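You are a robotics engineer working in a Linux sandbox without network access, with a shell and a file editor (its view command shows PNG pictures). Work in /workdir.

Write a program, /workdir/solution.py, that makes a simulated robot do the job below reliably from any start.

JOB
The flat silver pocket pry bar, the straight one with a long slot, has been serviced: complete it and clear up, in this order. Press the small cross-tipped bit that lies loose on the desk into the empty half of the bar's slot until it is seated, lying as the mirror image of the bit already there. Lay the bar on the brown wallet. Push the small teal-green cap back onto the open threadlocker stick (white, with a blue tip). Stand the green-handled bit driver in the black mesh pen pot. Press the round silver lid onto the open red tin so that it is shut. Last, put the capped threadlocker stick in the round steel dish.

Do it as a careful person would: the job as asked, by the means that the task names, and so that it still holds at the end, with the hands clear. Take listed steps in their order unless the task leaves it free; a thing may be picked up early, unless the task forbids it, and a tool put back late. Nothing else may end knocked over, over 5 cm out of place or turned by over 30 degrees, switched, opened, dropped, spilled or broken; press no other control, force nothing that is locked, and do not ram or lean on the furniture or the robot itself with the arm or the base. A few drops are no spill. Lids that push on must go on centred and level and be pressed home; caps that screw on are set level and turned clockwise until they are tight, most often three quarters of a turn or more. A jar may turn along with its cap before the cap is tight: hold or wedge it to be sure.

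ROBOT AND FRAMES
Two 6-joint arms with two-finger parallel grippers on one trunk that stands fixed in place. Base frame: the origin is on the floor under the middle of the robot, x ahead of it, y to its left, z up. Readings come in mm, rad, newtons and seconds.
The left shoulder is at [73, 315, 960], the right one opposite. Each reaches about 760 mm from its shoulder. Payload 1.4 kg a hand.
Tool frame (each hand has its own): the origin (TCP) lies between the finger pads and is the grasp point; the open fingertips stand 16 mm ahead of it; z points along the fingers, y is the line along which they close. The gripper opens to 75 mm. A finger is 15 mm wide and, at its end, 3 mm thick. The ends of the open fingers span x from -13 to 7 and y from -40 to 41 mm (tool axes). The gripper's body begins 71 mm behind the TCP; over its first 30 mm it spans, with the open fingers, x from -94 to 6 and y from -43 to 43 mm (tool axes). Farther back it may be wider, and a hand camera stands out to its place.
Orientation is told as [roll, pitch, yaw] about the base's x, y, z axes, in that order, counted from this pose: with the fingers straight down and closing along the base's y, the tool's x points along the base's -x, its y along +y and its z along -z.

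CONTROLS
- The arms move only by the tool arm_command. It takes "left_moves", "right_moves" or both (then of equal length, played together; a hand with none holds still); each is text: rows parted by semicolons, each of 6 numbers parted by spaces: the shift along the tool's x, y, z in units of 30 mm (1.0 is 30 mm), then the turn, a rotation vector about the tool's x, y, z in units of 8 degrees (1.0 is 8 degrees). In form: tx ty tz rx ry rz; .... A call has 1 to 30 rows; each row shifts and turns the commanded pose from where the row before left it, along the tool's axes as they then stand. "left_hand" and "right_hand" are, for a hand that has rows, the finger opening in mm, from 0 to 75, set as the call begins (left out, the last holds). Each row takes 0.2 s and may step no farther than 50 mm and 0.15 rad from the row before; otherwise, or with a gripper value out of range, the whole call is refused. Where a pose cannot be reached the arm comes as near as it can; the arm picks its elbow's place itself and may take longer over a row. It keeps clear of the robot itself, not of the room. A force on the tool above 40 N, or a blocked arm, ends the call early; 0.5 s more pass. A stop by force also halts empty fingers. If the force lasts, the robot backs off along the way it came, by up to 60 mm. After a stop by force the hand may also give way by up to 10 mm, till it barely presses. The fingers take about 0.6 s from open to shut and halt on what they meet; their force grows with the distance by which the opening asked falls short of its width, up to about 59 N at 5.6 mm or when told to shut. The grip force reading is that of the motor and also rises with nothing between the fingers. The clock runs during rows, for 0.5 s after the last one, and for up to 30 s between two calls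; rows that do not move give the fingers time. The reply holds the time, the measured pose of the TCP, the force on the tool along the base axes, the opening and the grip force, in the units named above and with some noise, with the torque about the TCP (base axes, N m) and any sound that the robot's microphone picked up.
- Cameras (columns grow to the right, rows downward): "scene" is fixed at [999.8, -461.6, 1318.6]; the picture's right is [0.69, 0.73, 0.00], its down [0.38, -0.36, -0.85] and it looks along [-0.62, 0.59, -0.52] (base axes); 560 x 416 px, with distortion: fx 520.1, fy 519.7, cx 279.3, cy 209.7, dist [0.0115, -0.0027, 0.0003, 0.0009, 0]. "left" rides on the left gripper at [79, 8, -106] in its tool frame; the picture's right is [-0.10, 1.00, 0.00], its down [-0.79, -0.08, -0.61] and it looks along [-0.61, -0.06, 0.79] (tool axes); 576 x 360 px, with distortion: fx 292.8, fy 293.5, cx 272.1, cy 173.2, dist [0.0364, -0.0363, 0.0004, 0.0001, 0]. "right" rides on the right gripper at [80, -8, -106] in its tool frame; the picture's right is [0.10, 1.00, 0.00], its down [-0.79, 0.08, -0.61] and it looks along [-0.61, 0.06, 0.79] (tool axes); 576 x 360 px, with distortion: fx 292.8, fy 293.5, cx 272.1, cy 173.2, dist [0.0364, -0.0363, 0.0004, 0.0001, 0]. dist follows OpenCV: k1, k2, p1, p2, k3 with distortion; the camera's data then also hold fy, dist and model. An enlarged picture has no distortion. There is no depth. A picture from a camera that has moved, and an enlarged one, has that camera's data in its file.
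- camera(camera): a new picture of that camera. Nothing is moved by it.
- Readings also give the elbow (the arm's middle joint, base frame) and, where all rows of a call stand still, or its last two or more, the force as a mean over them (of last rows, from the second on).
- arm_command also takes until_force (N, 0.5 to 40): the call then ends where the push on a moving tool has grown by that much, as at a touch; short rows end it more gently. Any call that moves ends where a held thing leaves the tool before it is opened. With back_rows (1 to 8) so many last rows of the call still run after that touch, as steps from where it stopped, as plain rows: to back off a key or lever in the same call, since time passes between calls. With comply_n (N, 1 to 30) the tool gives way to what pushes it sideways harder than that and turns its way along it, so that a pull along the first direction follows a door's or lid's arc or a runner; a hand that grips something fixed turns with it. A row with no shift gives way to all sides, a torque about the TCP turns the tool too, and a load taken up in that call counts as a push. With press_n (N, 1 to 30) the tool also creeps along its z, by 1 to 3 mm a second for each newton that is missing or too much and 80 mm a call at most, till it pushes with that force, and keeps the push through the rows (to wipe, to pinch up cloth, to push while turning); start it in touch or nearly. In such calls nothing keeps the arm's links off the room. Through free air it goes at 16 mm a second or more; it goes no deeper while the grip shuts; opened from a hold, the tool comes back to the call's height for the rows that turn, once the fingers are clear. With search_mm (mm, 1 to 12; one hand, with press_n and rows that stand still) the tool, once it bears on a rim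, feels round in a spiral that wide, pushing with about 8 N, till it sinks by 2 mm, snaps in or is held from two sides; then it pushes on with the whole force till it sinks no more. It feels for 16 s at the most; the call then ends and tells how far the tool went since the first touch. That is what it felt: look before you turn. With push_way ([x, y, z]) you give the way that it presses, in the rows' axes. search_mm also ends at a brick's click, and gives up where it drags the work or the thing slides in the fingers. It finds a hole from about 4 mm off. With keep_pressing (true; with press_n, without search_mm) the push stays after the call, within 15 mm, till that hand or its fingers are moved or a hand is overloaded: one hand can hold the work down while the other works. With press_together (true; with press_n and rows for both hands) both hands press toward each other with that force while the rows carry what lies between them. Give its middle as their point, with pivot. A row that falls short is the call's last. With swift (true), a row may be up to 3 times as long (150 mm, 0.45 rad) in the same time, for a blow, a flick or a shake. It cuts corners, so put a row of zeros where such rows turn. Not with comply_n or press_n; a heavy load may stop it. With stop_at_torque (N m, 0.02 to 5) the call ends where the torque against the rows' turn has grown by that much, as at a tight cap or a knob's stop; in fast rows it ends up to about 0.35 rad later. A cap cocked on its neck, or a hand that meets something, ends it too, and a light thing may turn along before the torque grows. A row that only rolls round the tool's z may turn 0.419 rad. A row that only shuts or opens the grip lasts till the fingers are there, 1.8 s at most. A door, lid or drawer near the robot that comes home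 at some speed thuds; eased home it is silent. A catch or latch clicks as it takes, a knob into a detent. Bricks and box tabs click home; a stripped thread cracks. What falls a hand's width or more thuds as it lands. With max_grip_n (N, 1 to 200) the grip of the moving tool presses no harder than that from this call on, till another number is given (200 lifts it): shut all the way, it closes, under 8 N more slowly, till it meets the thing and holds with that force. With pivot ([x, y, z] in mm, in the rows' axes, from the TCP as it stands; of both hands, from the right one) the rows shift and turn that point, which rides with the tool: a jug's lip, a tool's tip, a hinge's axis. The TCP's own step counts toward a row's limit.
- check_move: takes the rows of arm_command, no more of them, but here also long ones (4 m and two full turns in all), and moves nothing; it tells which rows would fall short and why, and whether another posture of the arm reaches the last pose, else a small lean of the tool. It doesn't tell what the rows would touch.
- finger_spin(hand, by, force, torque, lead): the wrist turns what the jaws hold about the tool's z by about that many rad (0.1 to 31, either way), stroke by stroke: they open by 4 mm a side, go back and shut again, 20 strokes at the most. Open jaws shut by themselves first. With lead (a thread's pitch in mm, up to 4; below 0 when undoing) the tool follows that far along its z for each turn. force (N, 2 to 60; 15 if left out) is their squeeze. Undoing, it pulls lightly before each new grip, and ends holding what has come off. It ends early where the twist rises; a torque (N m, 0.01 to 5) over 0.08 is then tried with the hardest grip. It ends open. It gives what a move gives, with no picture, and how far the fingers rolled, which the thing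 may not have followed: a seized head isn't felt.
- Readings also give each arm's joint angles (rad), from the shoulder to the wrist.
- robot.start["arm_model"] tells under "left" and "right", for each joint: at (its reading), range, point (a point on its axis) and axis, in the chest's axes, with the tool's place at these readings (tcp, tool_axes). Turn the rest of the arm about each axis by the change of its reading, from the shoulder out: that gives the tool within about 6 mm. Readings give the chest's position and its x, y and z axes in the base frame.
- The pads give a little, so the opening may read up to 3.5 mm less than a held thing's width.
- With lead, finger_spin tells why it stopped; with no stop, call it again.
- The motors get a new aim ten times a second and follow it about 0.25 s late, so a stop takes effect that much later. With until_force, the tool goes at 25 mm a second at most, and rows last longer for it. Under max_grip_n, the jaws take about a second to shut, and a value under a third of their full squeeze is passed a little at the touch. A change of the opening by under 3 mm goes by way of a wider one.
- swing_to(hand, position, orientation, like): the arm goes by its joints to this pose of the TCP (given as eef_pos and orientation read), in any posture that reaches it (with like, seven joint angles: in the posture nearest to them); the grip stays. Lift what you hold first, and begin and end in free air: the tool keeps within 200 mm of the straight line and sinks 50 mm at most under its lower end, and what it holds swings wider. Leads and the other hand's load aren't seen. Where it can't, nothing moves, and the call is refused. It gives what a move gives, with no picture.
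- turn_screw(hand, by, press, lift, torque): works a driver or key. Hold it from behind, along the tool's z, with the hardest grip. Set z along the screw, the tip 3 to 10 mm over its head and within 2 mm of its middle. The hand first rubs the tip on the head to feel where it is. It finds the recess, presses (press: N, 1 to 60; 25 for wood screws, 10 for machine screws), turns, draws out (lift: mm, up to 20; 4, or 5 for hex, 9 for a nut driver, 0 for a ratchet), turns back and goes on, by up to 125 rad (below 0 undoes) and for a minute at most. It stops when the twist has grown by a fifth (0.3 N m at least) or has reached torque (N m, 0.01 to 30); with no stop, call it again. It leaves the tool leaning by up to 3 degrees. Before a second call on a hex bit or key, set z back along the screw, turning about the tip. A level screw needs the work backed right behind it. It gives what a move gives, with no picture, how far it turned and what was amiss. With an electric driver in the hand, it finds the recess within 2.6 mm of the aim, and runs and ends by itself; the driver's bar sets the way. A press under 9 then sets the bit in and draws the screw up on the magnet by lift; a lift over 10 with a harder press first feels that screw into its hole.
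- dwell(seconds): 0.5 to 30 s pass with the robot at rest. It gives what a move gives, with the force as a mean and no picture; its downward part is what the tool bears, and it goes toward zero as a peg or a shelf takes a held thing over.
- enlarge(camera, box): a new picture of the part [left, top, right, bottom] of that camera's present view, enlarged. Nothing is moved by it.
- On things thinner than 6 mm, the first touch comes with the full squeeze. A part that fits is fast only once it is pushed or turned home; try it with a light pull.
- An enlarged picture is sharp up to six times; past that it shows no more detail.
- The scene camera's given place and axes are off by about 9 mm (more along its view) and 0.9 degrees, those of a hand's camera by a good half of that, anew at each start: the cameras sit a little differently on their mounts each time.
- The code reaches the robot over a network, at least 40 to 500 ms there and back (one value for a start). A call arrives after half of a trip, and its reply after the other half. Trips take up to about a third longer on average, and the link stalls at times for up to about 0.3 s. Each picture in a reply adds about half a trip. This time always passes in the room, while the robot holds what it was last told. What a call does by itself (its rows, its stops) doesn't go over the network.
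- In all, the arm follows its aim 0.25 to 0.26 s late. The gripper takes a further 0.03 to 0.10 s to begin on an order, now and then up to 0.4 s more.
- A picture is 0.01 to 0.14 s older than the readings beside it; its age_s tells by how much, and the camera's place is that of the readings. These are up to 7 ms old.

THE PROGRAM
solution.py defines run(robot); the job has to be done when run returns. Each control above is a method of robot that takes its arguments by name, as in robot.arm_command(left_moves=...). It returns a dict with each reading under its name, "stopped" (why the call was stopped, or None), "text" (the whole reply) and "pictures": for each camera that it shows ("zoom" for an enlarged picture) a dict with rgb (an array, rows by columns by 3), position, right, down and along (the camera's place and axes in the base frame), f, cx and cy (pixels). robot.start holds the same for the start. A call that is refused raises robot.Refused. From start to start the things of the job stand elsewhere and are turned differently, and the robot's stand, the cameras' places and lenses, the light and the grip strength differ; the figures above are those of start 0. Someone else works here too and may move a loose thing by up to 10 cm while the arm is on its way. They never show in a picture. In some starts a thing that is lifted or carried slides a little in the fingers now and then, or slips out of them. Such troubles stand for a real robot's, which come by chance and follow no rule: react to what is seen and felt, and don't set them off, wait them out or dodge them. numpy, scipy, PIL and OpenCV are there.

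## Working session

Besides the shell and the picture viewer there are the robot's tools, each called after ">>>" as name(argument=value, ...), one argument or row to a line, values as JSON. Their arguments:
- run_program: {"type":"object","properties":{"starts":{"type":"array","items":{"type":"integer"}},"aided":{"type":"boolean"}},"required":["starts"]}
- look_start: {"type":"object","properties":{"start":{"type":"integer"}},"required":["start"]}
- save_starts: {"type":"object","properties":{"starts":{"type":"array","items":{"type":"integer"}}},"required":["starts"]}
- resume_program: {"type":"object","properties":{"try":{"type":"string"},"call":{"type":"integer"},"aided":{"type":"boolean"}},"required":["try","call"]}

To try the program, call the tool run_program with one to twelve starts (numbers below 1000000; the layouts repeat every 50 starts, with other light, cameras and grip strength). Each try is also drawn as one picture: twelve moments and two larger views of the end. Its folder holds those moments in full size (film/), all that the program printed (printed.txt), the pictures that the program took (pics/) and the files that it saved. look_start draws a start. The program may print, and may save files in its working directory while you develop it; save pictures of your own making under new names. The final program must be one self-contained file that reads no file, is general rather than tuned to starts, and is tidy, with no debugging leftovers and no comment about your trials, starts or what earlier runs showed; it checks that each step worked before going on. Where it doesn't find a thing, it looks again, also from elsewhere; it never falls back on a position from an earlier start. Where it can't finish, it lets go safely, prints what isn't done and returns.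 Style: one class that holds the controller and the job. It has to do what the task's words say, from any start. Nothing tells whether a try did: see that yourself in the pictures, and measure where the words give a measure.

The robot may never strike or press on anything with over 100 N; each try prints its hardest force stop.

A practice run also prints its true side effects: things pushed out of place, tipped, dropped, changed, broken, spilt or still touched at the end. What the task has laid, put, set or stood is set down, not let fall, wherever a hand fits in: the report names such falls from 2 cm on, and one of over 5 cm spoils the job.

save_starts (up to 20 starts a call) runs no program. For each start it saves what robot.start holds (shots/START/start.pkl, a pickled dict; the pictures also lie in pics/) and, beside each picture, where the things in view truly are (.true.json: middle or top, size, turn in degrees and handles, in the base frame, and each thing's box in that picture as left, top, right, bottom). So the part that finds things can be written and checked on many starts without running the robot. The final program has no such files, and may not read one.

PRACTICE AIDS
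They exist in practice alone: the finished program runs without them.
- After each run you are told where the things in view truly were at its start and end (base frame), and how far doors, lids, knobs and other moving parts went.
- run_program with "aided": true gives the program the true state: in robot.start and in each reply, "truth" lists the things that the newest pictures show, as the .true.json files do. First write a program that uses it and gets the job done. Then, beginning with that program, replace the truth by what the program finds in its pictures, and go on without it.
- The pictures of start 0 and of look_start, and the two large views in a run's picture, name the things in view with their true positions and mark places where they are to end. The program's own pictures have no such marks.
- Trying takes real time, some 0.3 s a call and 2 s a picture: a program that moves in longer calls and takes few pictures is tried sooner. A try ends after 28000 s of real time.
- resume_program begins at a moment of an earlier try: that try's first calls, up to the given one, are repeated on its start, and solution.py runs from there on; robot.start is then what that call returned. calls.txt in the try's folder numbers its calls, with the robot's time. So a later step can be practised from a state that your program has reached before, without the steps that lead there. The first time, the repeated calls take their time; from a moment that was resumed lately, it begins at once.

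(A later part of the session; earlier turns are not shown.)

```bash
cd /workdir; wc -l dev/src/*.py; cat dev/src/10_head.py dev/src/20_shapes.py
```

```text
  204 dev/src/10_head.py
  130 dev/src/20_shapes.py
  212 dev/src/30_model.py
  188 dev/src/40_see.py
   58 dev/src/45_find.py
  180 dev/src/50_move.py
  151 dev/src/60_look.py
  174 dev/src/70_handle.py
   92 dev/src/80_job.py
 1389 total
"""Complete the serviced pry bar and clear the desk.

The arms are soft and their readings are off by some degrees, so the program keeps one
Kalman filter over the error of each arm, the mounts of the hand cameras and the poses of
all things. It is fed by fitting outlines of the things to the hand cameras' pictures.
Units are mm, rad and N; a pose is a 4 x 4 matrix.
"""
from itertools import islice
from types import SimpleNamespace

import cv2
import numpy as np
from numpy.lib.stride_tricks import sliding_window_view
from scipy.spatial import ConvexHull
from scipy.spatial.transform import Rotation

DEG = np.pi / 180
DESK = 760.0
HIGH = DESK + 135
HANDS = ("left", "right")
JOINTS = [0, 1, 3, 4, 5, 6]
X, Y, Z = np.eye(3)

# The chart: a picture of the desk from straight above, in which things are searched for.
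CELL, CORNER, CELLS = 2.0, np.array([130.0, -640.0]), (390, 640)


# ---------------------------------------------------------------- geometry

def spin(vector):
    """Rotation matrices from rotation vectors."""
    vector = np.asarray(vector, float)
    return Rotation.from_rotvec(vector.reshape(-1, 3)).as_matrix().reshape(vector.shape + (3,))


def frame(place=(0, 0, 0), axes=np.eye(3)):
    place = np.asarray(place, float)
    pose = np.zeros(np.broadcast_shapes(place.shape[:-1], axes.shape[:-2]) + (4, 4))
    pose[..., :3, :3], pose[..., :3, 3], pose[..., 3, 3] = axes, place, 1
    return pose


def turned(axis, angle, point=(0, 0, 0)):
    """The turn about an axis through a point."""
    axes = spin(np.multiply.outer(angle, axis))
    return frame(point - axes @ np.asarray(point, float), axes)


def inverse(pose):
    return np.linalg.inv(pose)


def carry(pose, points):
    """Points given in a pose's frame, told in the frame of its parent."""
    return points @ np.swapaxes(pose[..., :3, :3], -1, -2) + pose[..., None, :3, 3]


def nudged(pose, change):
    """A pose shifted and turned about its own origin, along its parent's axes."""
    return frame(pose[..., :3, 3] + change[..., :3], spin(change[..., 3:]) @ pose[..., :3, :3])


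def change_from(old, new):
    """The inverse of nudged."""
    axes = new[..., :3, :3] @ np.swapaxes(old[..., :3, :3], -1, -2)
    turn = Rotation.from_matrix(axes.reshape(-1, 3, 3)).as_rotvec().reshape(axes.shape[:-1])
    return np.concatenate([new[..., :3, 3] - old[..., :3, 3], turn], -1)


def raised(pose, height):
    return frame(np.multiply.outer(height, Z)) @ pose


def pointing(yaw, tilt=0.0, lean=0.0):
    """Tool axes: fingers down, tilted about their closing line, leaned across it, yawed."""
    return turned(Z, yaw) @ turned(X, lean) @ turned(-Y, tilt) @ np.diag([-1.0, 1, -1, 1])


def heading(vector):
    return np.arctan2(vector[..., 1], vector[..., 0])


def wrap(angle):
    return (angle + np.pi) % (2 * np.pi) - np.pi


def norm(vector):
    return np.linalg.norm(vector, axis=-1)


def combinations(*ranges):
    return [grid.ravel() for grid in np.meshgrid(*ranges, indexing="ij")]


def ring(radius, z, x=0.0, y=0.0, sides=48):
    angle = np.linspace(0, 2 * np.pi, sides + 1)
    return np.c_[x + radius * np.cos(angle), y + radius * np.sin(angle), np.full(sides + 1, z)]


def lathe(*profile):
    """Rings about z, each given as (radius, z)."""
    return np.vstack([ring(radius, z) for radius, z in profile])


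def spindle(*profile, sides=24):
    """Rings about x, each given as (radius, x)."""
    return np.vstack([ring(radius, x, sides=sides)[:, [2, 0, 1]] for radius, x in profile])


def flat(z, *corners):
    return np.array([(x, y, z) for x, y in corners], float)


def both_sides(z, *corners):
    return flat(z, *corners), flat(z, *corners) * [1, -1, 1]


def block(xs, ys, zs):
    return np.transpose(combinations(xs, ys, zs)).astype(float)


def solid(points):
    """A convex body: its corners and its faces' planes."""
    planes = np.unique(ConvexHull(points).equations.round(4), axis=0)
    return SimpleNamespace(points=points, planes=planes)


def hidden_by(body, eye, points, margin):
    """Whether the body, grown by the margin, lies between the eye and each point."""
    at_eye = body.planes[:, :3] @ eye + body.planes[:, 3] - margin
    slope = (points - eye) @ body.planes[:, :3].T
    crossing = -at_eye / np.where(slope == 0, 1e-9, slope)
    enters = np.where(slope < 0, crossing, 0).max(1)
    leaves = np.where(slope >= 0, crossing, 1).min(1)
    return np.maximum(enters, 0) < np.minimum(leaves, 1)


def project(view, points):
    """Pixels of points given in the camera's frame."""
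    return view.f * points[..., :2] / np.maximum(points[..., 2:], 1.0) + view.centre


def pixel_motion(view, points, origin):
    """How the pixels of points move as their body is nudged about its origin."""
    x, y, z = points.T
    lens = np.zeros((len(points), 2, 3))
    lens[:, 0, 0] = lens[:, 1, 1] = view.f / z
    lens[:, 0, 2], lens[:, 1, 2] = -view.f * x / z ** 2, -view.f * y / z ** 2
    return np.concatenate([lens, np.cross((points - origin)[:, None], lens)], 2)


def sample(image, pixels):
    pixels = pixels.astype(np.float32)
    return cv2.remap(image, pixels[..., 0], pixels[..., 1], cv2.INTER_LINEAR,
                     borderMode=cv2.BORDER_REPLICATE)


def edge_field(image, floor=None):
    """Per pixel, the doubled angle of the gradient; edges well above the floor all count alike."""
    layers = cv2.split(cv2.GaussianBlur(image, (0, 0), 0.9))
    slopes = [(cv2.Sobel(layer, -1, 1, 0), cv2.Sobel(layer, -1, 0, 1)) for layer in layers]
    xx, xy, yy = (sum(slope[i] * slope[k] for slope in slopes) / len(layers) for i, k in ((0, 0), (0, 1), (1, 1)))
    strength = xx + yy + (floor or 3 * np.median(xx + yy) + 0.02)
    return cv2.merge([(xx - yy) / strength, 2 * xy / strength])


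def ramp(value, low, high):
    return np.clip((value - low) / (high - low), 0, 1)


def cues(tones):
    """Per pixel, how well it shows each colour, and how much lighter it is than what is around."""
    red, green, blue = cv2.split(cv2.GaussianBlur(tones, (0, 0), 0.8))
    warm, cold = red - green, blue - green
    maps = {"teal": ramp(-warm - np.maximum(cold, 0), 1.0, 2.0), "blue": ramp(cold, 1.3, 2.6),
            "red": ramp(warm + 0.7 * cold, 1.0, 1.8), "light": (green - cv2.blur(green, (151, 151))) / 4}
    maps["brown"] = ramp(warm, 1.1, 1.6) * (1 - maps["red"])
    maps["busy"] = norm(edge_field(tones, 2.0))
    maps["green"] = ramp(-warm - 0.8 * cold, 0.4, 1.0) * (1 - maps["teal"])
    return maps


def stencil(cue, corners, yaw):
    """The kernel that answers 1 to a patch of this outline on the chart, or to its edge."""
    reach = int(norm(corners[:, :2]).max() / CELL) + 10
    pixels = cv2.convexHull(np.int32((carry(turned(Z, yaw), corners)[:, :2] / CELL + reach + 0.5) * 4))
    patch = cv2.fillConvexPoly(np.zeros((8 * reach + 4,) * 2, np.float32), pixels, 1)
    patch = cv2.resize(patch, None, fx=0.25, fy=0.25, interpolation=cv2.INTER_AREA)
    if cue == "edge":
        field = edge_field(patch, 8)
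        return field / norm(field).sum()
    near, far, weight = (3, 8, 4) if cue == "busy" else (2, 6, 1)
    around = np.subtract(*(cv2.dilate(patch, np.ones((3, 3)), iterations=count) for count in (far, near)))
    return patch / patch.sum() - weight * around / around.sum()


def correlate(image, kernel):
    return cv2.matchTemplate(np.pad(image, len(kernel) // 2), kernel, cv2.TM_CCORR)


def doubled(normals):
    return np.c_[normals[:, 0] ** 2 - normals[:, 1] ** 2, 2 * normals[:, 0] * normals[:, 1]]


# ---------------------------------------------------------------- the things

def shape(solids, lines=(), near=(), far=(), grain=0.5, silhouette=True, hollow=False, radius=0, focus=None):
    """Convex bodies and the lines that show on them; of some rings only one half shows."""
    points = np.vstack(solids)
    return SimpleNamespace(
        solids=[solid(s) for s in solids], grain=grain, silhouette=silhouette, hollow=hollow,
        lines=[(line, half) for group, half in ((lines, 0), (near, 1), (far, -1)) for line in group],
        points=points, focus=points if focus is None else focus, radius=radius, top=points[:, 2].max(),
        middle=(points.min(0) + points.max(0)) / 2, half=np.ptp(points, axis=0) / 2)


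def finger(side, width):
    """One finger in three pieces, its end first, in the tool's frame."""
    def section(z, back, thickness):
        return block([back, 7.0], side * (width / 2 + np.array([0, thickness])), [z])
    sections = [section(16, -4.2, 2.7), section(-4, -22, 6.0), section(-14, -31, 7.7),
                section(-71, -94, 26)]
    return [np.vstack(pair) for pair in zip(sections, sections[1:])]


def hand_points(width):
    """Points all over the fingers, the gripper's body, the camera and the wrist."""
    edges = [np.linspace(piece[:4], piece[4:], count).reshape(-1, 3)
             for side in (-1, 1) for piece, count in zip(finger(side, width), (4, 2, 5))]
    return np.vstack([*edges, HOUSING])


def hull_points(form):
    """A few points that span a thing."""
    if form.radius:
        return np.vstack([ring(form.radius, z, sides=10) for z in np.linspace(0, form.top, 3)])
    return form.middle + form.half * block(np.linspace(-1, 1, 9), [-1, 1], [-1, 1])


PALM = block([-94, 8], [-50, 50], [-101, -68])
HOUSING = np.vstack([block([-94, -60, -26, 8], [-48, -24, 0, 24, 48], [-71, -101]),
                     *(block([x], [-26, 0, 26], [z]) for x, z in ((60, -118), (97, -91), (113, -112), (78, -140))),
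                     *(ring(42, z, -44, sides=8) for z in (-140, -180, -220, -260))])
FINGERTIP = np.array([1.4, 0, 16.0])

# Each thing as it rests on the desk, with its origin under its middle. The bar's x points to
# its prying end; that of the bit and the driver points to the tip.
SHAPES = {
    "bar": shape(
        [np.vstack([block([-78, 63], [-9, 9], [0, 7]), block([78], [-9, 9], [0, 0.8]),
                    block([-78, 47.5], [-9, 9], [9.5])])],
        [ring(4.1, 9.8, 48.8, sides=16), ring(4.1, 9.8, -36.5, 0.9, sides=16),
         ring(4.1, 9.8, -61.3, sides=16), ring(4, 9.5, -52.9, sides=6),
         *both_sides(7.2, (53, 8.8), (62.7, 8.8), (62.7, 0)),
         *both_sides(9.5, (-30.9, 0), (-30.9, 2.2), (-24, 2.2), (-24, 4), (-21.7, 6.3), (34.3, 6.3),
                     (36.6, 4), (36.6, 2.2), (43.3, 2.2), (43.3, 0)),
         *both_sides(9.5, (-48, 8.8), (-77.7, 8.8), (-77.7, 2.5), (-67.4, 2.5), (-67.4, 0)),
         flat(9.5, (-48, 8.8), (47, 8.8)), flat(9.5, (47, -8.8), (-30.5, -8.8), (-40.3, -3))],
        silhouette=False, focus=block([-32, 54], [-9, 9], [9.5])),
    "bit": shape(
        [spindle((3.67, -12.5), (3.67, -1.3), sides=6) + 3.18 * Z,
         spindle((3.0, -1.3), (3.0, 6), (0.5, 12.5)) + 3.18 * Z],
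        both_sides(6.36, (-12.5, 0), (-12.5, 1.83), (-1.3, 1.83), (-1.3, 0)), grain=0.25),
    "wallet": shape(
        [np.vstack([block([-54.5, 54.5], [-42, 42], [2, 16]), block([-51, 51], [-46, 46], [2, 16]),
                    block([-51, 51], [-42, 42], [0, 18])])], grain=1),
    "cap": shape([lathe((10, 0), (10, 23), (9, 24))], near=[ring(9, 24)], grain=0.4, radius=10),
    "stick": shape([lathe((7.4, 62.8), (7.4, 67.3), (6.7, 68)), lathe((8.6, 55.6), (8.6, 62.8)),
                    lathe((10, 0), (10, 55.6))], grain=0.4, radius=10),
    "capped stick": shape([lathe((10, 55.6), (10, 78.6), (9, 79.6)), lathe((10, 0), (10, 55.6))],
                          near=[ring(9, 79.6)], grain=0.4, radius=10),
    "driver": shape(
        [spindle((9, -59), (12.2, -52), (12.3, -17), (9, -3)) + 11.5 * Z,
         spindle((9, -3), (10, 17)) + 11.5 * Z, spindle((3.1, 17), (3.1, 41)) + 11.5 * Z,
         spindle((4.9, 41), (4.9, 61)) + 11.5 * Z]),
    "pot": shape([lathe((39, 0), (40, 97))], near=[ring(38, 98), ring(40, 93)], far=[ring(38, 94)],
                 grain=1, hollow=True, radius=40),
    "tin": shape([lathe((36.5, 0), (36.5, 56.5))], near=[ring(28.1, 52.5)], far=[ring(28.3, 49)],
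                 hollow=True, radius=36.5),
    "lid": shape([lathe((34, 6.2), (34, 7))], far=[ring(27.7, 7)], radius=34),
    "dish": shape([lathe((64, 0), (73, 42))], [ring(73, 41.5)], far=[ring(64, 1.5)],
                  grain=1, silhouette=False, hollow=True, radius=73),
}

# What gives each thing away on the chart: a cue within, or an edge along, a level outline.
BAR, BIT = block([-78, 76], [-9, 9], [8]), flat(3.5, (-12.5, -3.6), (-12.5, 3.6), (7, 3), (12, 0), (7, -3))
WALLET, HANDLE = block([-54, 54], [-45, 45], [16]), block([-58, 5], [-11, 11], [13])
MARKS = {
    "cap": [("teal", ring(10, 13))],
    "stick": [("blue", ring(7.4, 66)), ("blue", ring(6, 66)), ("light", ring(9, 30))],
    "wallet": [("brown", WALLET), ("edge", WALLET)],
    "tin": [("red", ring(38, 22)), ("edge", ring(36.5, 56)), ("edge", ring(28, 52.5))],
    "lid": [("edge", ring(34, 6)), ("edge", ring(27.7, 7)), ("light", ring(34, 6))],
    "dish": [("edge", ring(73, 42)), ("light", ring(66, 20))],
    "pot": [("edge", ring(39, 96)), ("edge", ring(39, 96)), ("edge", ring(39, 2))],
    "driver": [("green", HANDLE), ("edge", HANDLE), ("edge", block([15, 61], [-4, 4], [11]))],
    "bar": [("edge", BAR), ("light", BAR), ("busy", BAR * [1.03, 1.3, 1])],
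    "bit": [("edge", BIT), ("light", BIT), ("busy", BIT * [1.1, 1.2, 1]), ("busy", BIT * [1.1, 1.2, 1])],
}
LATER_MARKS = {"capped stick": [("teal", ring(10, 70)), ("teal", ring(9, 70)), ("light", ring(9, 30))]}
TURNS = {"wallet": (180, 15), "driver": (360, 10), "bar": (180, 5), "bit": (180, 15)}
LANDMARKS = {"cap": 2.5, "stick": 2.5, "wallet": 5, "tin": 5}
HOMES = {"bit": "bar", "bar": "wallet", "cap": "stick", "driver": "pot", "lid": "tin",
         "capped stick": "dish"}
WALLS = {"pot": 3, "dish": 9}
SEAT = frame([23.6, 0, 2.7], spin(np.pi * Z))


# Postures from which each hand's camera sees its side of the desk.
SURVEY = {
    "left": [(0.33, 0.22, 1.57, 1.37, 1.57, -0.35), (0.31, 0.15, 1.65, 1.24, 1.51, 0.44),
             (0.74, -0.18, 1.27, 1.45, 1.46, 1.36), (0.16, 0.29, 1.03, 1.27, 1.22, 1.51)],
    "right": [(0.09, 0.51, 1.16, 1.45, 1.25, 0.63), (0.61, 0.34, 1.21, 1.45, 1.89, -0.08),
              (0.08, 0.12, 1.36, 1.44, 1.49, -1.02), (0.27, 0.41, 0.71, 1.20, 1.50, -1.60)],
}


def grip_of(spots, width, opening, force, depth, floor, rise, tilts, leans=(0,)):
    """How a thing is held. Each spot is (x, y, z, cost); depth counts from the fingertips,
    which stay this far above its floor; rise is the height from which it comes down at its home."""
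    return SimpleNamespace(**locals())


GRIPS = {
    "bit": grip_of([(-6.9, 0, 3.2, 0)], 7.3, 18, 25, 3, 0, 30, range(-10, 41, 5), range(-12, 13, 3)),
    "bar": grip_of([(0, 0, 4.5, 0), (-15, 0, 4.5, 0.5), (15, 0, 4.5, 0.5)], 18, 36, 45, 3, 1.5, 30,
                   range(-10, 51, 5), range(-12, 13, 3)),
    "cap": grip_of([(0, 0, 14, 0), (0, 0, 19, 0.7)], 20, 38, 45, 8, 4, 40, range(0, 56, 5)),
    "driver": grip_of([(-45, 0, 11.5, 0), (-35, 0, 11.5, 0.4), (-22, 0, 11.5, 1.0)], 24.5, 46, 55, 8, 3, 115,
                      range(-30, 61, 10), range(-30, 31, 15)),
    "lid": grip_of([(0, 0, 6.6, 0)], 68, 75, 30, 3.5, 2, 30, range(-10, 31, 5)),
    "capped stick": grip_of([(0, 0, 46, 0), (0, 0, 68, 0.6)], 20, 38, 45, 8, 4, 65, range(0, 71, 5)),
}
```

```bash
cd /workdir; cat dev/src/30_model.py dev/src/40_see.py
```

```text
# The state of the filter. For each arm: offsets and gravity flex of the joints, the pose of
# its foot and of its camera, and a small error that belongs to the present posture alone. Then
# come the pose of each thing, and the "glance": the error of a single fit to a single picture.
OFFSET, FLEX, FOOT, MOUNT, LOCAL = (slice(k, k + 6) for k in range(0, 30, 6))
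ARM_SPREAD = np.r_[np.array([0.8, 1.2, 1.5, 3.5, 1.3, 2.2]) * DEG,
                   np.array([0, 0.05, 0.15, 0.25, 0.3, 0]) * DEG,
                   14, 4, 7, 0.5 * DEG, 0.8 * DEG, 0,
                   5, 5, 5, np.full(3, 0.5 * DEG),
                   np.full(3, 1.0), np.full(3, 0.22 * DEG)]
USUAL_FLEX = np.array([0, 0.06, 0.0, 0.35, 0.75, 0]) * DEG
TAKEN = np.r_[1.5, 0.5, 1.0, 1.5 * DEG, 3 * DEG, 1.5 * DEG]
SLID = np.r_[1.0, 0.2, 1.0, 0.5 * DEG, 2 * DEG, 0.5 * DEG]
SHIFTED = np.r_[4, 4, 0, 0, 0, 4 * DEG]
LYING = np.r_[7, 7, 0.1, 0.2 * DEG, 0.2 * DEG, 5 * DEG]
LOST = np.r_[100, 100, LYING[2:]]

# The joints: how far a command has to lead them to break loose and to keep them going, how
# much one jog scatters, and their stiffness in N mm per rad.
STICKING = np.array([0.4, 1.0, 0.8, 0.55, 0.5, 0.6]) * DEG
SLIDING = np.array([0.15, 0.6, 0.45, 0.35, 0.3, 0.25]) * DEG
JUMP = np.array([0.1, 0.16, 0.16, 0.13, 0.13, 0.2]) * DEG
STIFFNESS = np.array([80, 80, 80, 10, 10, 10]) * 1000.0
ROW_UNITS = np.r_[np.full(3, 30.0), np.full(3, 8 * DEG)]


class Setback(Exception):
    """A step that did not go as planned."""


class Job:
    def __init__(self, robot):
        self.robot = robot
        self.readings = dict(robot.start)
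        self.arm = {hand: self.read_arm(hand) for hand in HANDS}
        self.part = {hand: slice(30 * k, 30 * k + 30) for k, hand in enumerate(HANDS)}
        self.part.update({name: slice(60 + 6 * k, 66 + 6 * k) for k, name in enumerate([*SHAPES, "glance"])})
        self.state = np.zeros(self.part["glance"].stop)
        self.cover = np.diag(np.r_[ARM_SPREAD, ARM_SPREAD, self.state[60:]] ** 2)
        self.anchor = {}
        self.holder = {}
        self.last_seen = {}
        self.taken_at = {}
        self.snaps = 0

    # ------------------------------------------------------------ kinematics

    def read_arm(self, hand):
        """What the start tells of an arm, and what the program has to remember of it."""
        model, chest = self.readings["arm_model"][hand], np.array(self.readings["chest position"])
        axes = np.array(model["axis"])[JOINTS]
        tool_axes = Rotation.from_matrix(np.transpose(model["tool_axes"])).as_matrix()
        arm = SimpleNamespace(at=np.array(model["at"])[JOINTS], axes=axes / norm(axes)[:, None],
                              limits=np.array(model["range"])[JOINTS],
                              points=np.array(model["point"])[JOINTS] + chest,
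                              tool=frame(model["tcp"] + chest, tool_axes))
        arm.mount = inverse(arm.tool) @ self.camera_pose(self.readings["pictures"][hand])
        picture = self.readings["pictures"][hand]
        arm.lens = SimpleNamespace(f=picture["f"], centre=np.array([picture["cx"], picture["cy"]]),
                                   size=np.array(picture["rgb"].shape[1::-1]))
        arm.aim, arm.seen_from, arm.side = arm.tool, arm.at, np.sign(arm.points[0, 1])
        arm.opening, arm.jog, arm.parked = 75.0, (STICKING + SLIDING) / 2, False
        return arm

    @staticmethod
    def camera_pose(picture):
        axes = np.transpose([picture["right"], picture["down"], picture["along"]])
        return frame(picture["position"], Rotation.from_matrix(axes).as_matrix())

    def links(self, hand, joints):
        """How each link has moved since the start, at these joint angles."""
        arm, moved = self.arm[hand], [np.eye(4)]
        for k in range(6):
            moved.append(moved[-1] @ turned(arm.axes[k], joints[..., k] - arm.at[k], arm.points[k]))
        return moved[1:]

    def forward(self, hand, joints):
        return self.links(hand, joints)[-1] @ self.arm[hand].tool

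    def jacobian(self, hand, joints, point):
        """The change of pose, at a point that rides with the tool, per radian of each joint."""
        arm, links = self.arm[hand], np.array(self.links(hand, joints))
        axes = (links[:, :3, :3] @ arm.axes[..., None])[..., 0]
        return np.c_[np.cross(axes, point - carry(links, arm.points[:, None])[:, 0]), axes].T

    def solve(self, hand, poses):
        """Joint angles for tool poses, and the room left to the nearest limit (< 0: none)."""
        arm = self.arm[hand]
        foot, pitch_axis, swing_axis, roll_axis = arm.points[0], *arm.axes[[1, 4, 5]]
        wrist = arm.points[5] + roll_axis * ((arm.points[4] - arm.points[5]) @ roll_axis)
        ahead = np.cross(pitch_axis, Z)
        shoulder, elbow, pitch, end = ((p - foot) @ ahead + 1j * p[2] for p in (*arm.points[1:4], wrist))
        upper, fore, last = elbow - shoulder, pitch - elbow, end - pitch

        moved = poses @ inverse(arm.tool)
        goal = moved[..., :3, :3] @ wrist + moved[..., :3, 3]
        azimuth = heading(goal - foot)
        along = poses[..., :3, 2]
        down = along[..., 0] * np.cos(azimuth) + along[..., 1] * np.sin(azimuth) + 1j * along[..., 2]
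        down = down / np.maximum(abs(down), 1e-9)
        span = norm((goal - foot)[..., :2]) + 1j * goal[..., 2] - abs(last) * down - shoulder
        cosine = (abs(span) ** 2 + abs(upper) ** 2 - abs(fore) ** 2) / (2 * abs(span) * abs(upper))
        new_upper = abs(upper) * np.exp(1j * (np.angle(span) + np.arccos(np.clip(cosine, -1, 1))))
        first, second, third = (np.angle(old / new) for old, new in (
            (upper, new_upper), (fore, span - new_upper), (last, down + 1e-12)))
        swing = azimuth - heading(ahead)
        rest = inverse(turned(Z, swing) @ turned(pitch_axis, third))[..., :3, :3] @ moved[..., :3, :3]
        rolled, swung = rest @ roll_axis, swing_axis @ rest
        joints = arm.at + np.stack([
            swing * arm.axes[0, 2], first, second - first, third - second,
            np.arctan2(np.cross(roll_axis, rolled) @ swing_axis, rolled @ roll_axis),
            np.arctan2(np.cross(swung, swing_axis) @ roll_axis, swung @ swing_axis)], -1)
        middle, half = arm.limits.mean(1), np.diff(arm.limits)[:, 0] / 2
        joints = middle + wrap(joints - middle)
        room = (half - abs(joints - middle) - [0, 0, 0.15, 0, 0.15, 0]).min(-1)
        return joints, np.where(cosine < 1, room, -1.0)

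    def gravity_torques(self, hand, joints):
        """Roughly what each joint bears, in N m."""
        arm, links = self.arm[hand], self.links(hand, joints)
        spots = [(link @ np.r_[point, 1])[..., :3] for link, point in zip(links, arm.points)]
        palm = (links[5] @ arm.tool @ [-44, 0, -90, 1])[..., :3]
        masses = [(1.4, (spots[1] + spots[2]) / 2), (1.0, (spots[2] + spots[3]) / 2),
                  (0.45, spots[4]), (0.4, spots[5]), (0.9, palm)]
        return np.stack([sum(np.cross(spot - spots[k], -0.0098 * kg * Z) for kg, spot in masses[max(k - 1, 0):])
                         [..., None, :] @ (links[k][..., :3, :3] @ arm.axes[k])[..., None]
                         for k in range(6)], -1)[..., 0, 0, :]

    # ------------------------------------------------------------ the filter

    def read_pose(self, hand):
        axes = Rotation.from_euler("xyz", self.readings[hand + "_orientation"]).as_matrix()
        return frame(self.readings[hand + "_eef_pos"], axes) @ pointing(0.0)

    def joints(self, hand):
        return self.solve(hand, self.read_pose(hand))[0]

    def width(self, hand):
        """The opening of the fingers; free ones are where they were sent."""
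        reading, asked = self.readings[hand + "_width"], self.arm[hand].opening
        return asked if abs(reading - asked) < 0.8 else reading

    def tool(self, hand, joints=None, state=None):
        """Where the tool truly is when the joints read so."""
        joints = self.joints(hand) if joints is None else joints
        error = (self.state if state is None else state)[..., self.part[hand]]
        flex = (USUAL_FLEX + error[..., FLEX]) * self.gravity_torques(hand, joints)
        foot = frame(self.arm[hand].points[0])
        pose = self.forward(hand, joints + error[..., OFFSET] + flex)
        return nudged(nudged(foot, error[..., FOOT]) @ inverse(foot) @ pose, error[..., LOCAL])

    def joints_for(self, hand, poses, rounds=3):
        """The readings at which the tool truly has these poses, and the room left."""
        wanted = poses @ inverse(self.tool(hand)) @ self.read_pose(hand)
        for _ in range(rounds):
            joints = self.solve(hand, wanted)[0]
            wanted = nudged(poses, change_from(self.tool(hand, joints), self.forward(hand, joints)))
        return self.solve(hand, wanted)

    def eye(self, view, state=None):
        state = self.state if state is None else state
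        mount = nudged(self.arm[view.hand].mount, state[..., self.part[view.hand]][..., MOUNT])
        return self.tool(view.hand, view.joints, state) @ mount

    def in_parent(self, name, state=None):
        """A thing's pose in the base frame or, while it is held, in the tool's frame."""
        return nudged(self.anchor[name], (self.state if state is None else state)[..., self.part[name]])

    def pose(self, name, state=None, view=None):
        if name == "fingers":
            return self.tool(view.hand, view.joints, state)
        hand = self.holder.get(name)
        if hand is None:
            return self.in_parent(name, state)
        joints = view.joints if view and view.hand == hand else None
        return self.tool(hand, joints, state) @ self.in_parent(name, state)

    def linearise(self, pose_of, state):
        """A pose that depends on the state, and how it changes with it."""
        step = 1e-5
        poses = pose_of(state + step * np.eye(len(state) + 1, len(state), -1))
        return poses[0], change_from(poses[0], poses[1:]).T / step

    def believe(self, name, pose, spread=LYING):
        """Start afresh with a thing at this pose in its parent's frame."""
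        self.anchor[name] = pose
        self.reset(name, np.diag(np.square(spread)))

    def reset(self, name, cover):
        part = self.part[name]
        self.state[part], self.cover[part], self.cover[:, part] = 0, 0, 0
        self.cover[part, part] = cover

    def doubt(self, name, spread):
        self.cover[self.part[name], self.part[name]] += np.diag(np.square(spread))

    def forget(self, name):
        if name in self.anchor:
            self.last_seen[name] = self.pose(name)[:3, 3]
        self.anchor.pop(name, None)
        self.holder.pop(name, None)

    def visit(self, hand, joints):
        """The error of the last posture fades with the way that the joints have gone."""
        way = norm(joints - self.arm[hand].seen_from)
        keep = np.exp(-way / 0.5) * (1.0 if way < 0.001 else 0.97)
        local = np.arange(len(self.state))[self.part[hand]][LOCAL]
        self.state[local] *= keep
        self.cover[local] *= keep
        self.cover[:, local] *= keep
        self.cover[local, local] += (1 - keep ** 2) * ARM_SPREAD[LOCAL] ** 2
        self.arm[hand].seen_from = joints

    # ------------------------------------------------------------ fitting outlines

    def as_view(self, hand, picture):
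        """A hand camera's picture without distortion, with the arm's posture at the time."""
        image, f, centre = picture["rgb"], picture["f"], np.array([picture["cx"], picture["cy"]])
        if "dist" in picture:
            lens, plain = (np.array([[f, 0, centre[0]], [0, fy, centre[1]], [0, 0, 1]])
                           for fy in (picture["fy"], f))
            maps = cv2.initUndistortRectifyMap(lens, np.array(picture["dist"], float), None, plain,
                                               image.shape[1::-1], cv2.CV_32FC1)
            image = cv2.remap(image, *maps, cv2.INTER_CUBIC, borderMode=cv2.BORDER_REPLICATE)
        joints = self.solve(hand, self.camera_pose(picture) @ inverse(self.arm[hand].mount))[0]
        view = SimpleNamespace(hand=hand, joints=joints, width=self.width(hand), f=f, centre=centre,
                               size=np.array(image.shape[1::-1]), rgb=image,
                               tones=np.sqrt(image.astype(np.float32) + 4), fields={})
        view.cues, free = cues(view.tones), np.pad(np.ones(view.size[::-1] - 2, np.uint8), 1)
        for part in [PALM, *finger(-1, view.width), *finger(1, view.width)]:
            pixels = project(view, carry(inverse(self.eye(view)) @ self.tool(hand, joints), part))
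            cv2.fillConvexPoly(free, cv2.convexHull(np.int32(pixels)), 0)
        view.free = ramp(cv2.distanceTransform(free, cv2.DIST_L2, 3), 6, 12)
        return view

    def shape_of(self, name, view):
        if name == "fingers":
            return shape([finger(side, view.width)[0] for side in (-1, 1)])
        return SHAPES[name]

    def blockers(self, name, view, state):
        """The bodies that may stand in front of a thing, each with its pose."""
        tool = self.tool(view.hand, view.joints, state)
        parts = [part for side in (-1, 1) for part in finger(side, view.width)[name == "fingers":]]
        bodies = [(solid(part), tool) for part in parts + [PALM]]
        for other in set(self.anchor) - {name, HOMES.get(name)}:
            bodies += [(body, self.pose(other, state, view)) for body in SHAPES[other].solids]
        return bodies

    def outline(self, name, view, state, pose=None):
        """Points on the edges of a thing that the view should show, and the edges' directions."""
        form, eye = self.shape_of(name, view), self.eye(view, state)
        pose = self.pose(name, state, view) if pose is None else pose
        seen = inverse(eye) @ pose
        lines = list(form.lines)
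        for body in form.solids if form.silhouette else ():
            hull = cv2.convexHull(project(view, carry(seen, body.points)).astype(np.float32),
                                  returnPoints=False)[:, 0]
            lines.append((body.points[np.r_[hull, hull[0]]], 0))
        ways = [np.r_[0, np.cumsum(norm(np.diff(project(view, carry(seen, line)), axis=0)))]
                for line, _ in lines]
        spacing = np.clip(sum(way[-1] for way in ways) / 220, 2.0, 9.0)
        points, directions = [], []
        for (line, half), way in zip(lines, ways):
            marks = np.arange(spacing / 2, way[-1], spacing)
            spots = np.transpose([np.interp(marks, way, values) for values in line.T])
            facing = half * np.sum(spots[:, :2] * (inverse(seen)[:2, 3] - spots[:, :2]), 1) >= 0
            points.append(spots[facing])
            directions.append(np.diff(line, axis=0)[np.searchsorted(way, marks[facing]) - 1])
        points, directions = np.vstack(points), np.vstack(directions)
        pixels = project(view, carry(seen, points))
        shown = np.all((pixels > 4) & (pixels < view.size - 5), 1) & (carry(seen, points)[:, 2] > 30)
        bodies = [(body, pose, -0.3) for body in form.solids if not form.hollow]
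        bodies += [(body, where, 1.0) for body, where in self.blockers(name, view, state)]
        for body, where, margin in bodies:
            back = inverse(where)
            shown[shown] = ~hidden_by(body, (back @ eye)[:3, 3], carry(back @ pose, points[shown]), margin)
        return points[shown], directions[shown] / norm(directions[shown])[:, None], shown.mean()

    @staticmethod
    def traced(view, seen, points, directions):
        """Pixels and normals of an outline."""
        pixels = project(view, carry(seen, points))
        along = project(view, carry(seen, points + 0.05 * directions)) - pixels
        return pixels, along[:, ::-1] * [-1, 1] / np.maximum(norm(along), 1e-9)[:, None]

    @staticmethod
    def slide_outline(view, pixels, normals, motions, reach, shrink):
        """Shift an outline, and turn and stretch it by its likely motions, onto the edges."""
        if shrink not in view.fields:
            small = cv2.resize(view.tones, None, fx=1 / shrink, fy=1 / shrink, interpolation=cv2.INTER_AREA)
            view.fields[shrink] = edge_field(small)
        reach, pad = int(np.ceil(reach / shrink)), int(np.ceil(reach / shrink)) + 1
        field = np.pad(view.fields[shrink].transpose(2, 0, 1), ((0, 0), (pad, pad), (pad, pad)))
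        windows = sliding_window_view(field, (2 * reach + 1,) * 2, (1, 2))
        bends, sizes, _ = np.linalg.svd((motions - motions.mean(0)).reshape(-1, 6), full_matrices=False)
        bends = (bends * sizes).T[:2].reshape(2, -1, 2)
        counts = np.minimum(1.3 * norm(bends).max(1) / shrink, [14, 4]).astype(int)
        wanted, best = doubled(normals).T.astype(np.float32).ravel() / len(pixels), (-np.inf, pixels)
        for amounts in zip(*combinations(*(np.arange(-n, n + 1) * 2.5 / (n + 0.5) for n in counts))):
            bent = pixels + np.tensordot(amounts, bends, 1)
            column, row = np.clip(np.round((bent + 0.5) / shrink + 0.5), 0, np.array(windows.shape[2:0:-1]) - 1).T
            scores = wanted @ windows[:, row.astype(int), column.astype(int)].reshape(len(wanted), -1)
            score = scores.max() - 0.003 * np.dot(amounts, amounts)
            if score > best[0]:
                best = score, bent + shrink * (np.array(divmod(scores.argmax(), 2 * reach + 1))[::-1] - reach)
        return best

    @staticmethod
    def nearest_edges(view, pixels, normals, reach):
        """How far along its normal the edge lies from each pixel, and how clear it is (0 to 1)."""
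        offsets = np.arange(-10, 10.01, 0.25)
        across = pixels[:, None] + offsets[:, None] * normals[:, None]
        along = normals[:, None, ::-1] * [-1, 1] * min(view.f / 500, 2.0)
        profile = sum(sample(view.tones, across + k * along) for k in range(-2, 3)) / 5
        profile = cv2.GaussianBlur(profile, (15, 1), 2.5)
        slope = norm(np.gradient(profile, axis=1)) * 4
        peaks = (slope >= np.roll(slope, 1, 1)) & (slope > np.roll(slope, -1, 1))
        clear = slope ** 2 / (slope ** 2 + (2 * np.median(slope) + 0.03) ** 2)
        best = (peaks * np.sqrt(slope) * clear * np.exp(-0.5 * (offsets / reach) ** 2)).argmax(1)
        return offsets[best], clear[np.arange(len(best)), best]

    def seen_pose(self, name, view, state):
        """A thing's pose in the camera's frame, and how it changes with the state."""
        return self.linearise(lambda states: nudged(
            inverse(self.eye(view, states)) @ self.pose(name, states, view), states[:, self.part["glance"]]), state)

    def glance(self, name, view):
        """Make room in the filter for the error of one more fit, which is largest in depth."""
        self.visit(view.hand, view.joints)
        ray, grain = (inverse(self.eye(view)) @ self.pose(name, None, view))[:3, 3], self.shape_of(name, view).grain
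        cover = np.diag(np.r_[np.full(3, 0.5 * grain), np.full(3, 0.7 * DEG)] ** 2)
        cover[:3, :3] += np.outer(ray, ray) * 0.005 ** 2
        self.reset("glance", cover)

    def weigh(self, state, slopes, rows, misses, weights):
        """The filter's answer to misses in a picture, which were measured at this state."""
        facts, spread = rows.T @ (weights[:, None] * rows), slopes @ self.cover @ slopes.T
        gain = self.cover @ slopes.T @ np.linalg.inv(np.eye(6) + facts @ spread)
        step = gain @ (rows.T @ (weights * misses) + facts @ slopes @ (state - self.state))
        cover, moved = self.cover - gain @ facts @ slopes @ self.cover, slopes @ step
        return SimpleNamespace(state=self.state + step, cover=(cover + cover.T) / 2,
                               surprise=moved @ np.linalg.solve(spread, moved))

    def accept(self, fit):
        self.state, self.cover = fit.state, fit.cover

    def pin(self, name, view, point, pixel, error):
        """Fit one point of a thing to a pixel, which may be off by this error (mm)."""
        self.glance(name, view)
        state = self.state
        for _ in range(3):
            seen, slopes = self.seen_pose(name, view, state)
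            spot = carry(seen, point)
            fit = self.weigh(state, slopes, pixel_motion(view, spot, seen[:3, 3])[0], pixel - project(view, spot)[0],
                             np.full(2, (spot[0, 2] / view.f / error) ** 2))
            state = fit.state
        return fit

    def match(self, name, view, reach=1.5):
        """Fit a thing's outline to a view, within reach (mm) of where it may be.

        Gives the filter's state as this would leave it, how well the outline lies on edges,
        and the surprise at the result; None if too little of the thing is in view.
        """
        self.glance(name, view)
        state = self.state
        seen, slopes = self.seen_pose(name, view, state)
        points, directions, share = self.outline(name, view, state)
        if len(points) < 12 or share < 0.12:
            return None
        depth = carry(seen, points)[:, 2].mean()
        pixels, normals = self.traced(view, seen, points, directions)
        motions = pixel_motion(view, carry(seen, points), seen[:3, 3]) @ np.linalg.cholesky(
            slopes @ self.cover @ slopes.T)
        reach = min(reach * view.f / depth + 2.5 * norm(motions.mean(0)).max(), 30 * view.f / depth)
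        shrink = max(round(self.shape_of(name, view).grain * view.f / depth), int(reach / 45) + 1)
        score, goal = self.slide_outline(view, pixels, normals, motions, reach, shrink)
        for search in (0, 0, 3.5, 2.5, 2.0, 1.5):
            if search in (3.5, 2.0):
                points, directions, share = self.outline(name, view, state)
                if len(points) < 12:
                    return None
            pixels, normals = self.traced(view, seen, points, directions)
            rows = pixel_motion(view, carry(seen, points), seen[:3, 3])
            trust = 24 / max(len(points), 24) / (0.4 ** 2 + (0.12 * view.f / depth) ** 2)
            if search:
                misses, clear = self.nearest_edges(view, pixels, normals, search)
                rows, left = np.einsum("nk,nkj->nj", normals, rows), misses
                for _ in range(3):
                    fit = self.weigh(state, slopes, rows, misses, trust * clear / (1 + (2 * left / search) ** 2) ** 2)
                    left = misses - rows @ slopes @ (fit.state - state)
            else:
                fit = self.weigh(state, slopes, rows.reshape(-1, 6), (goal - pixels).ravel(),
                                 np.full(goal.size, trust / 4))
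            state = fit.state
            seen, slopes = self.seen_pose(name, view, state)
        fit.score, fit.share = score, share
        fit.quality = np.mean(clear * (abs(left) < 0.7 + 0.1 * view.f / depth))
        return fit
```

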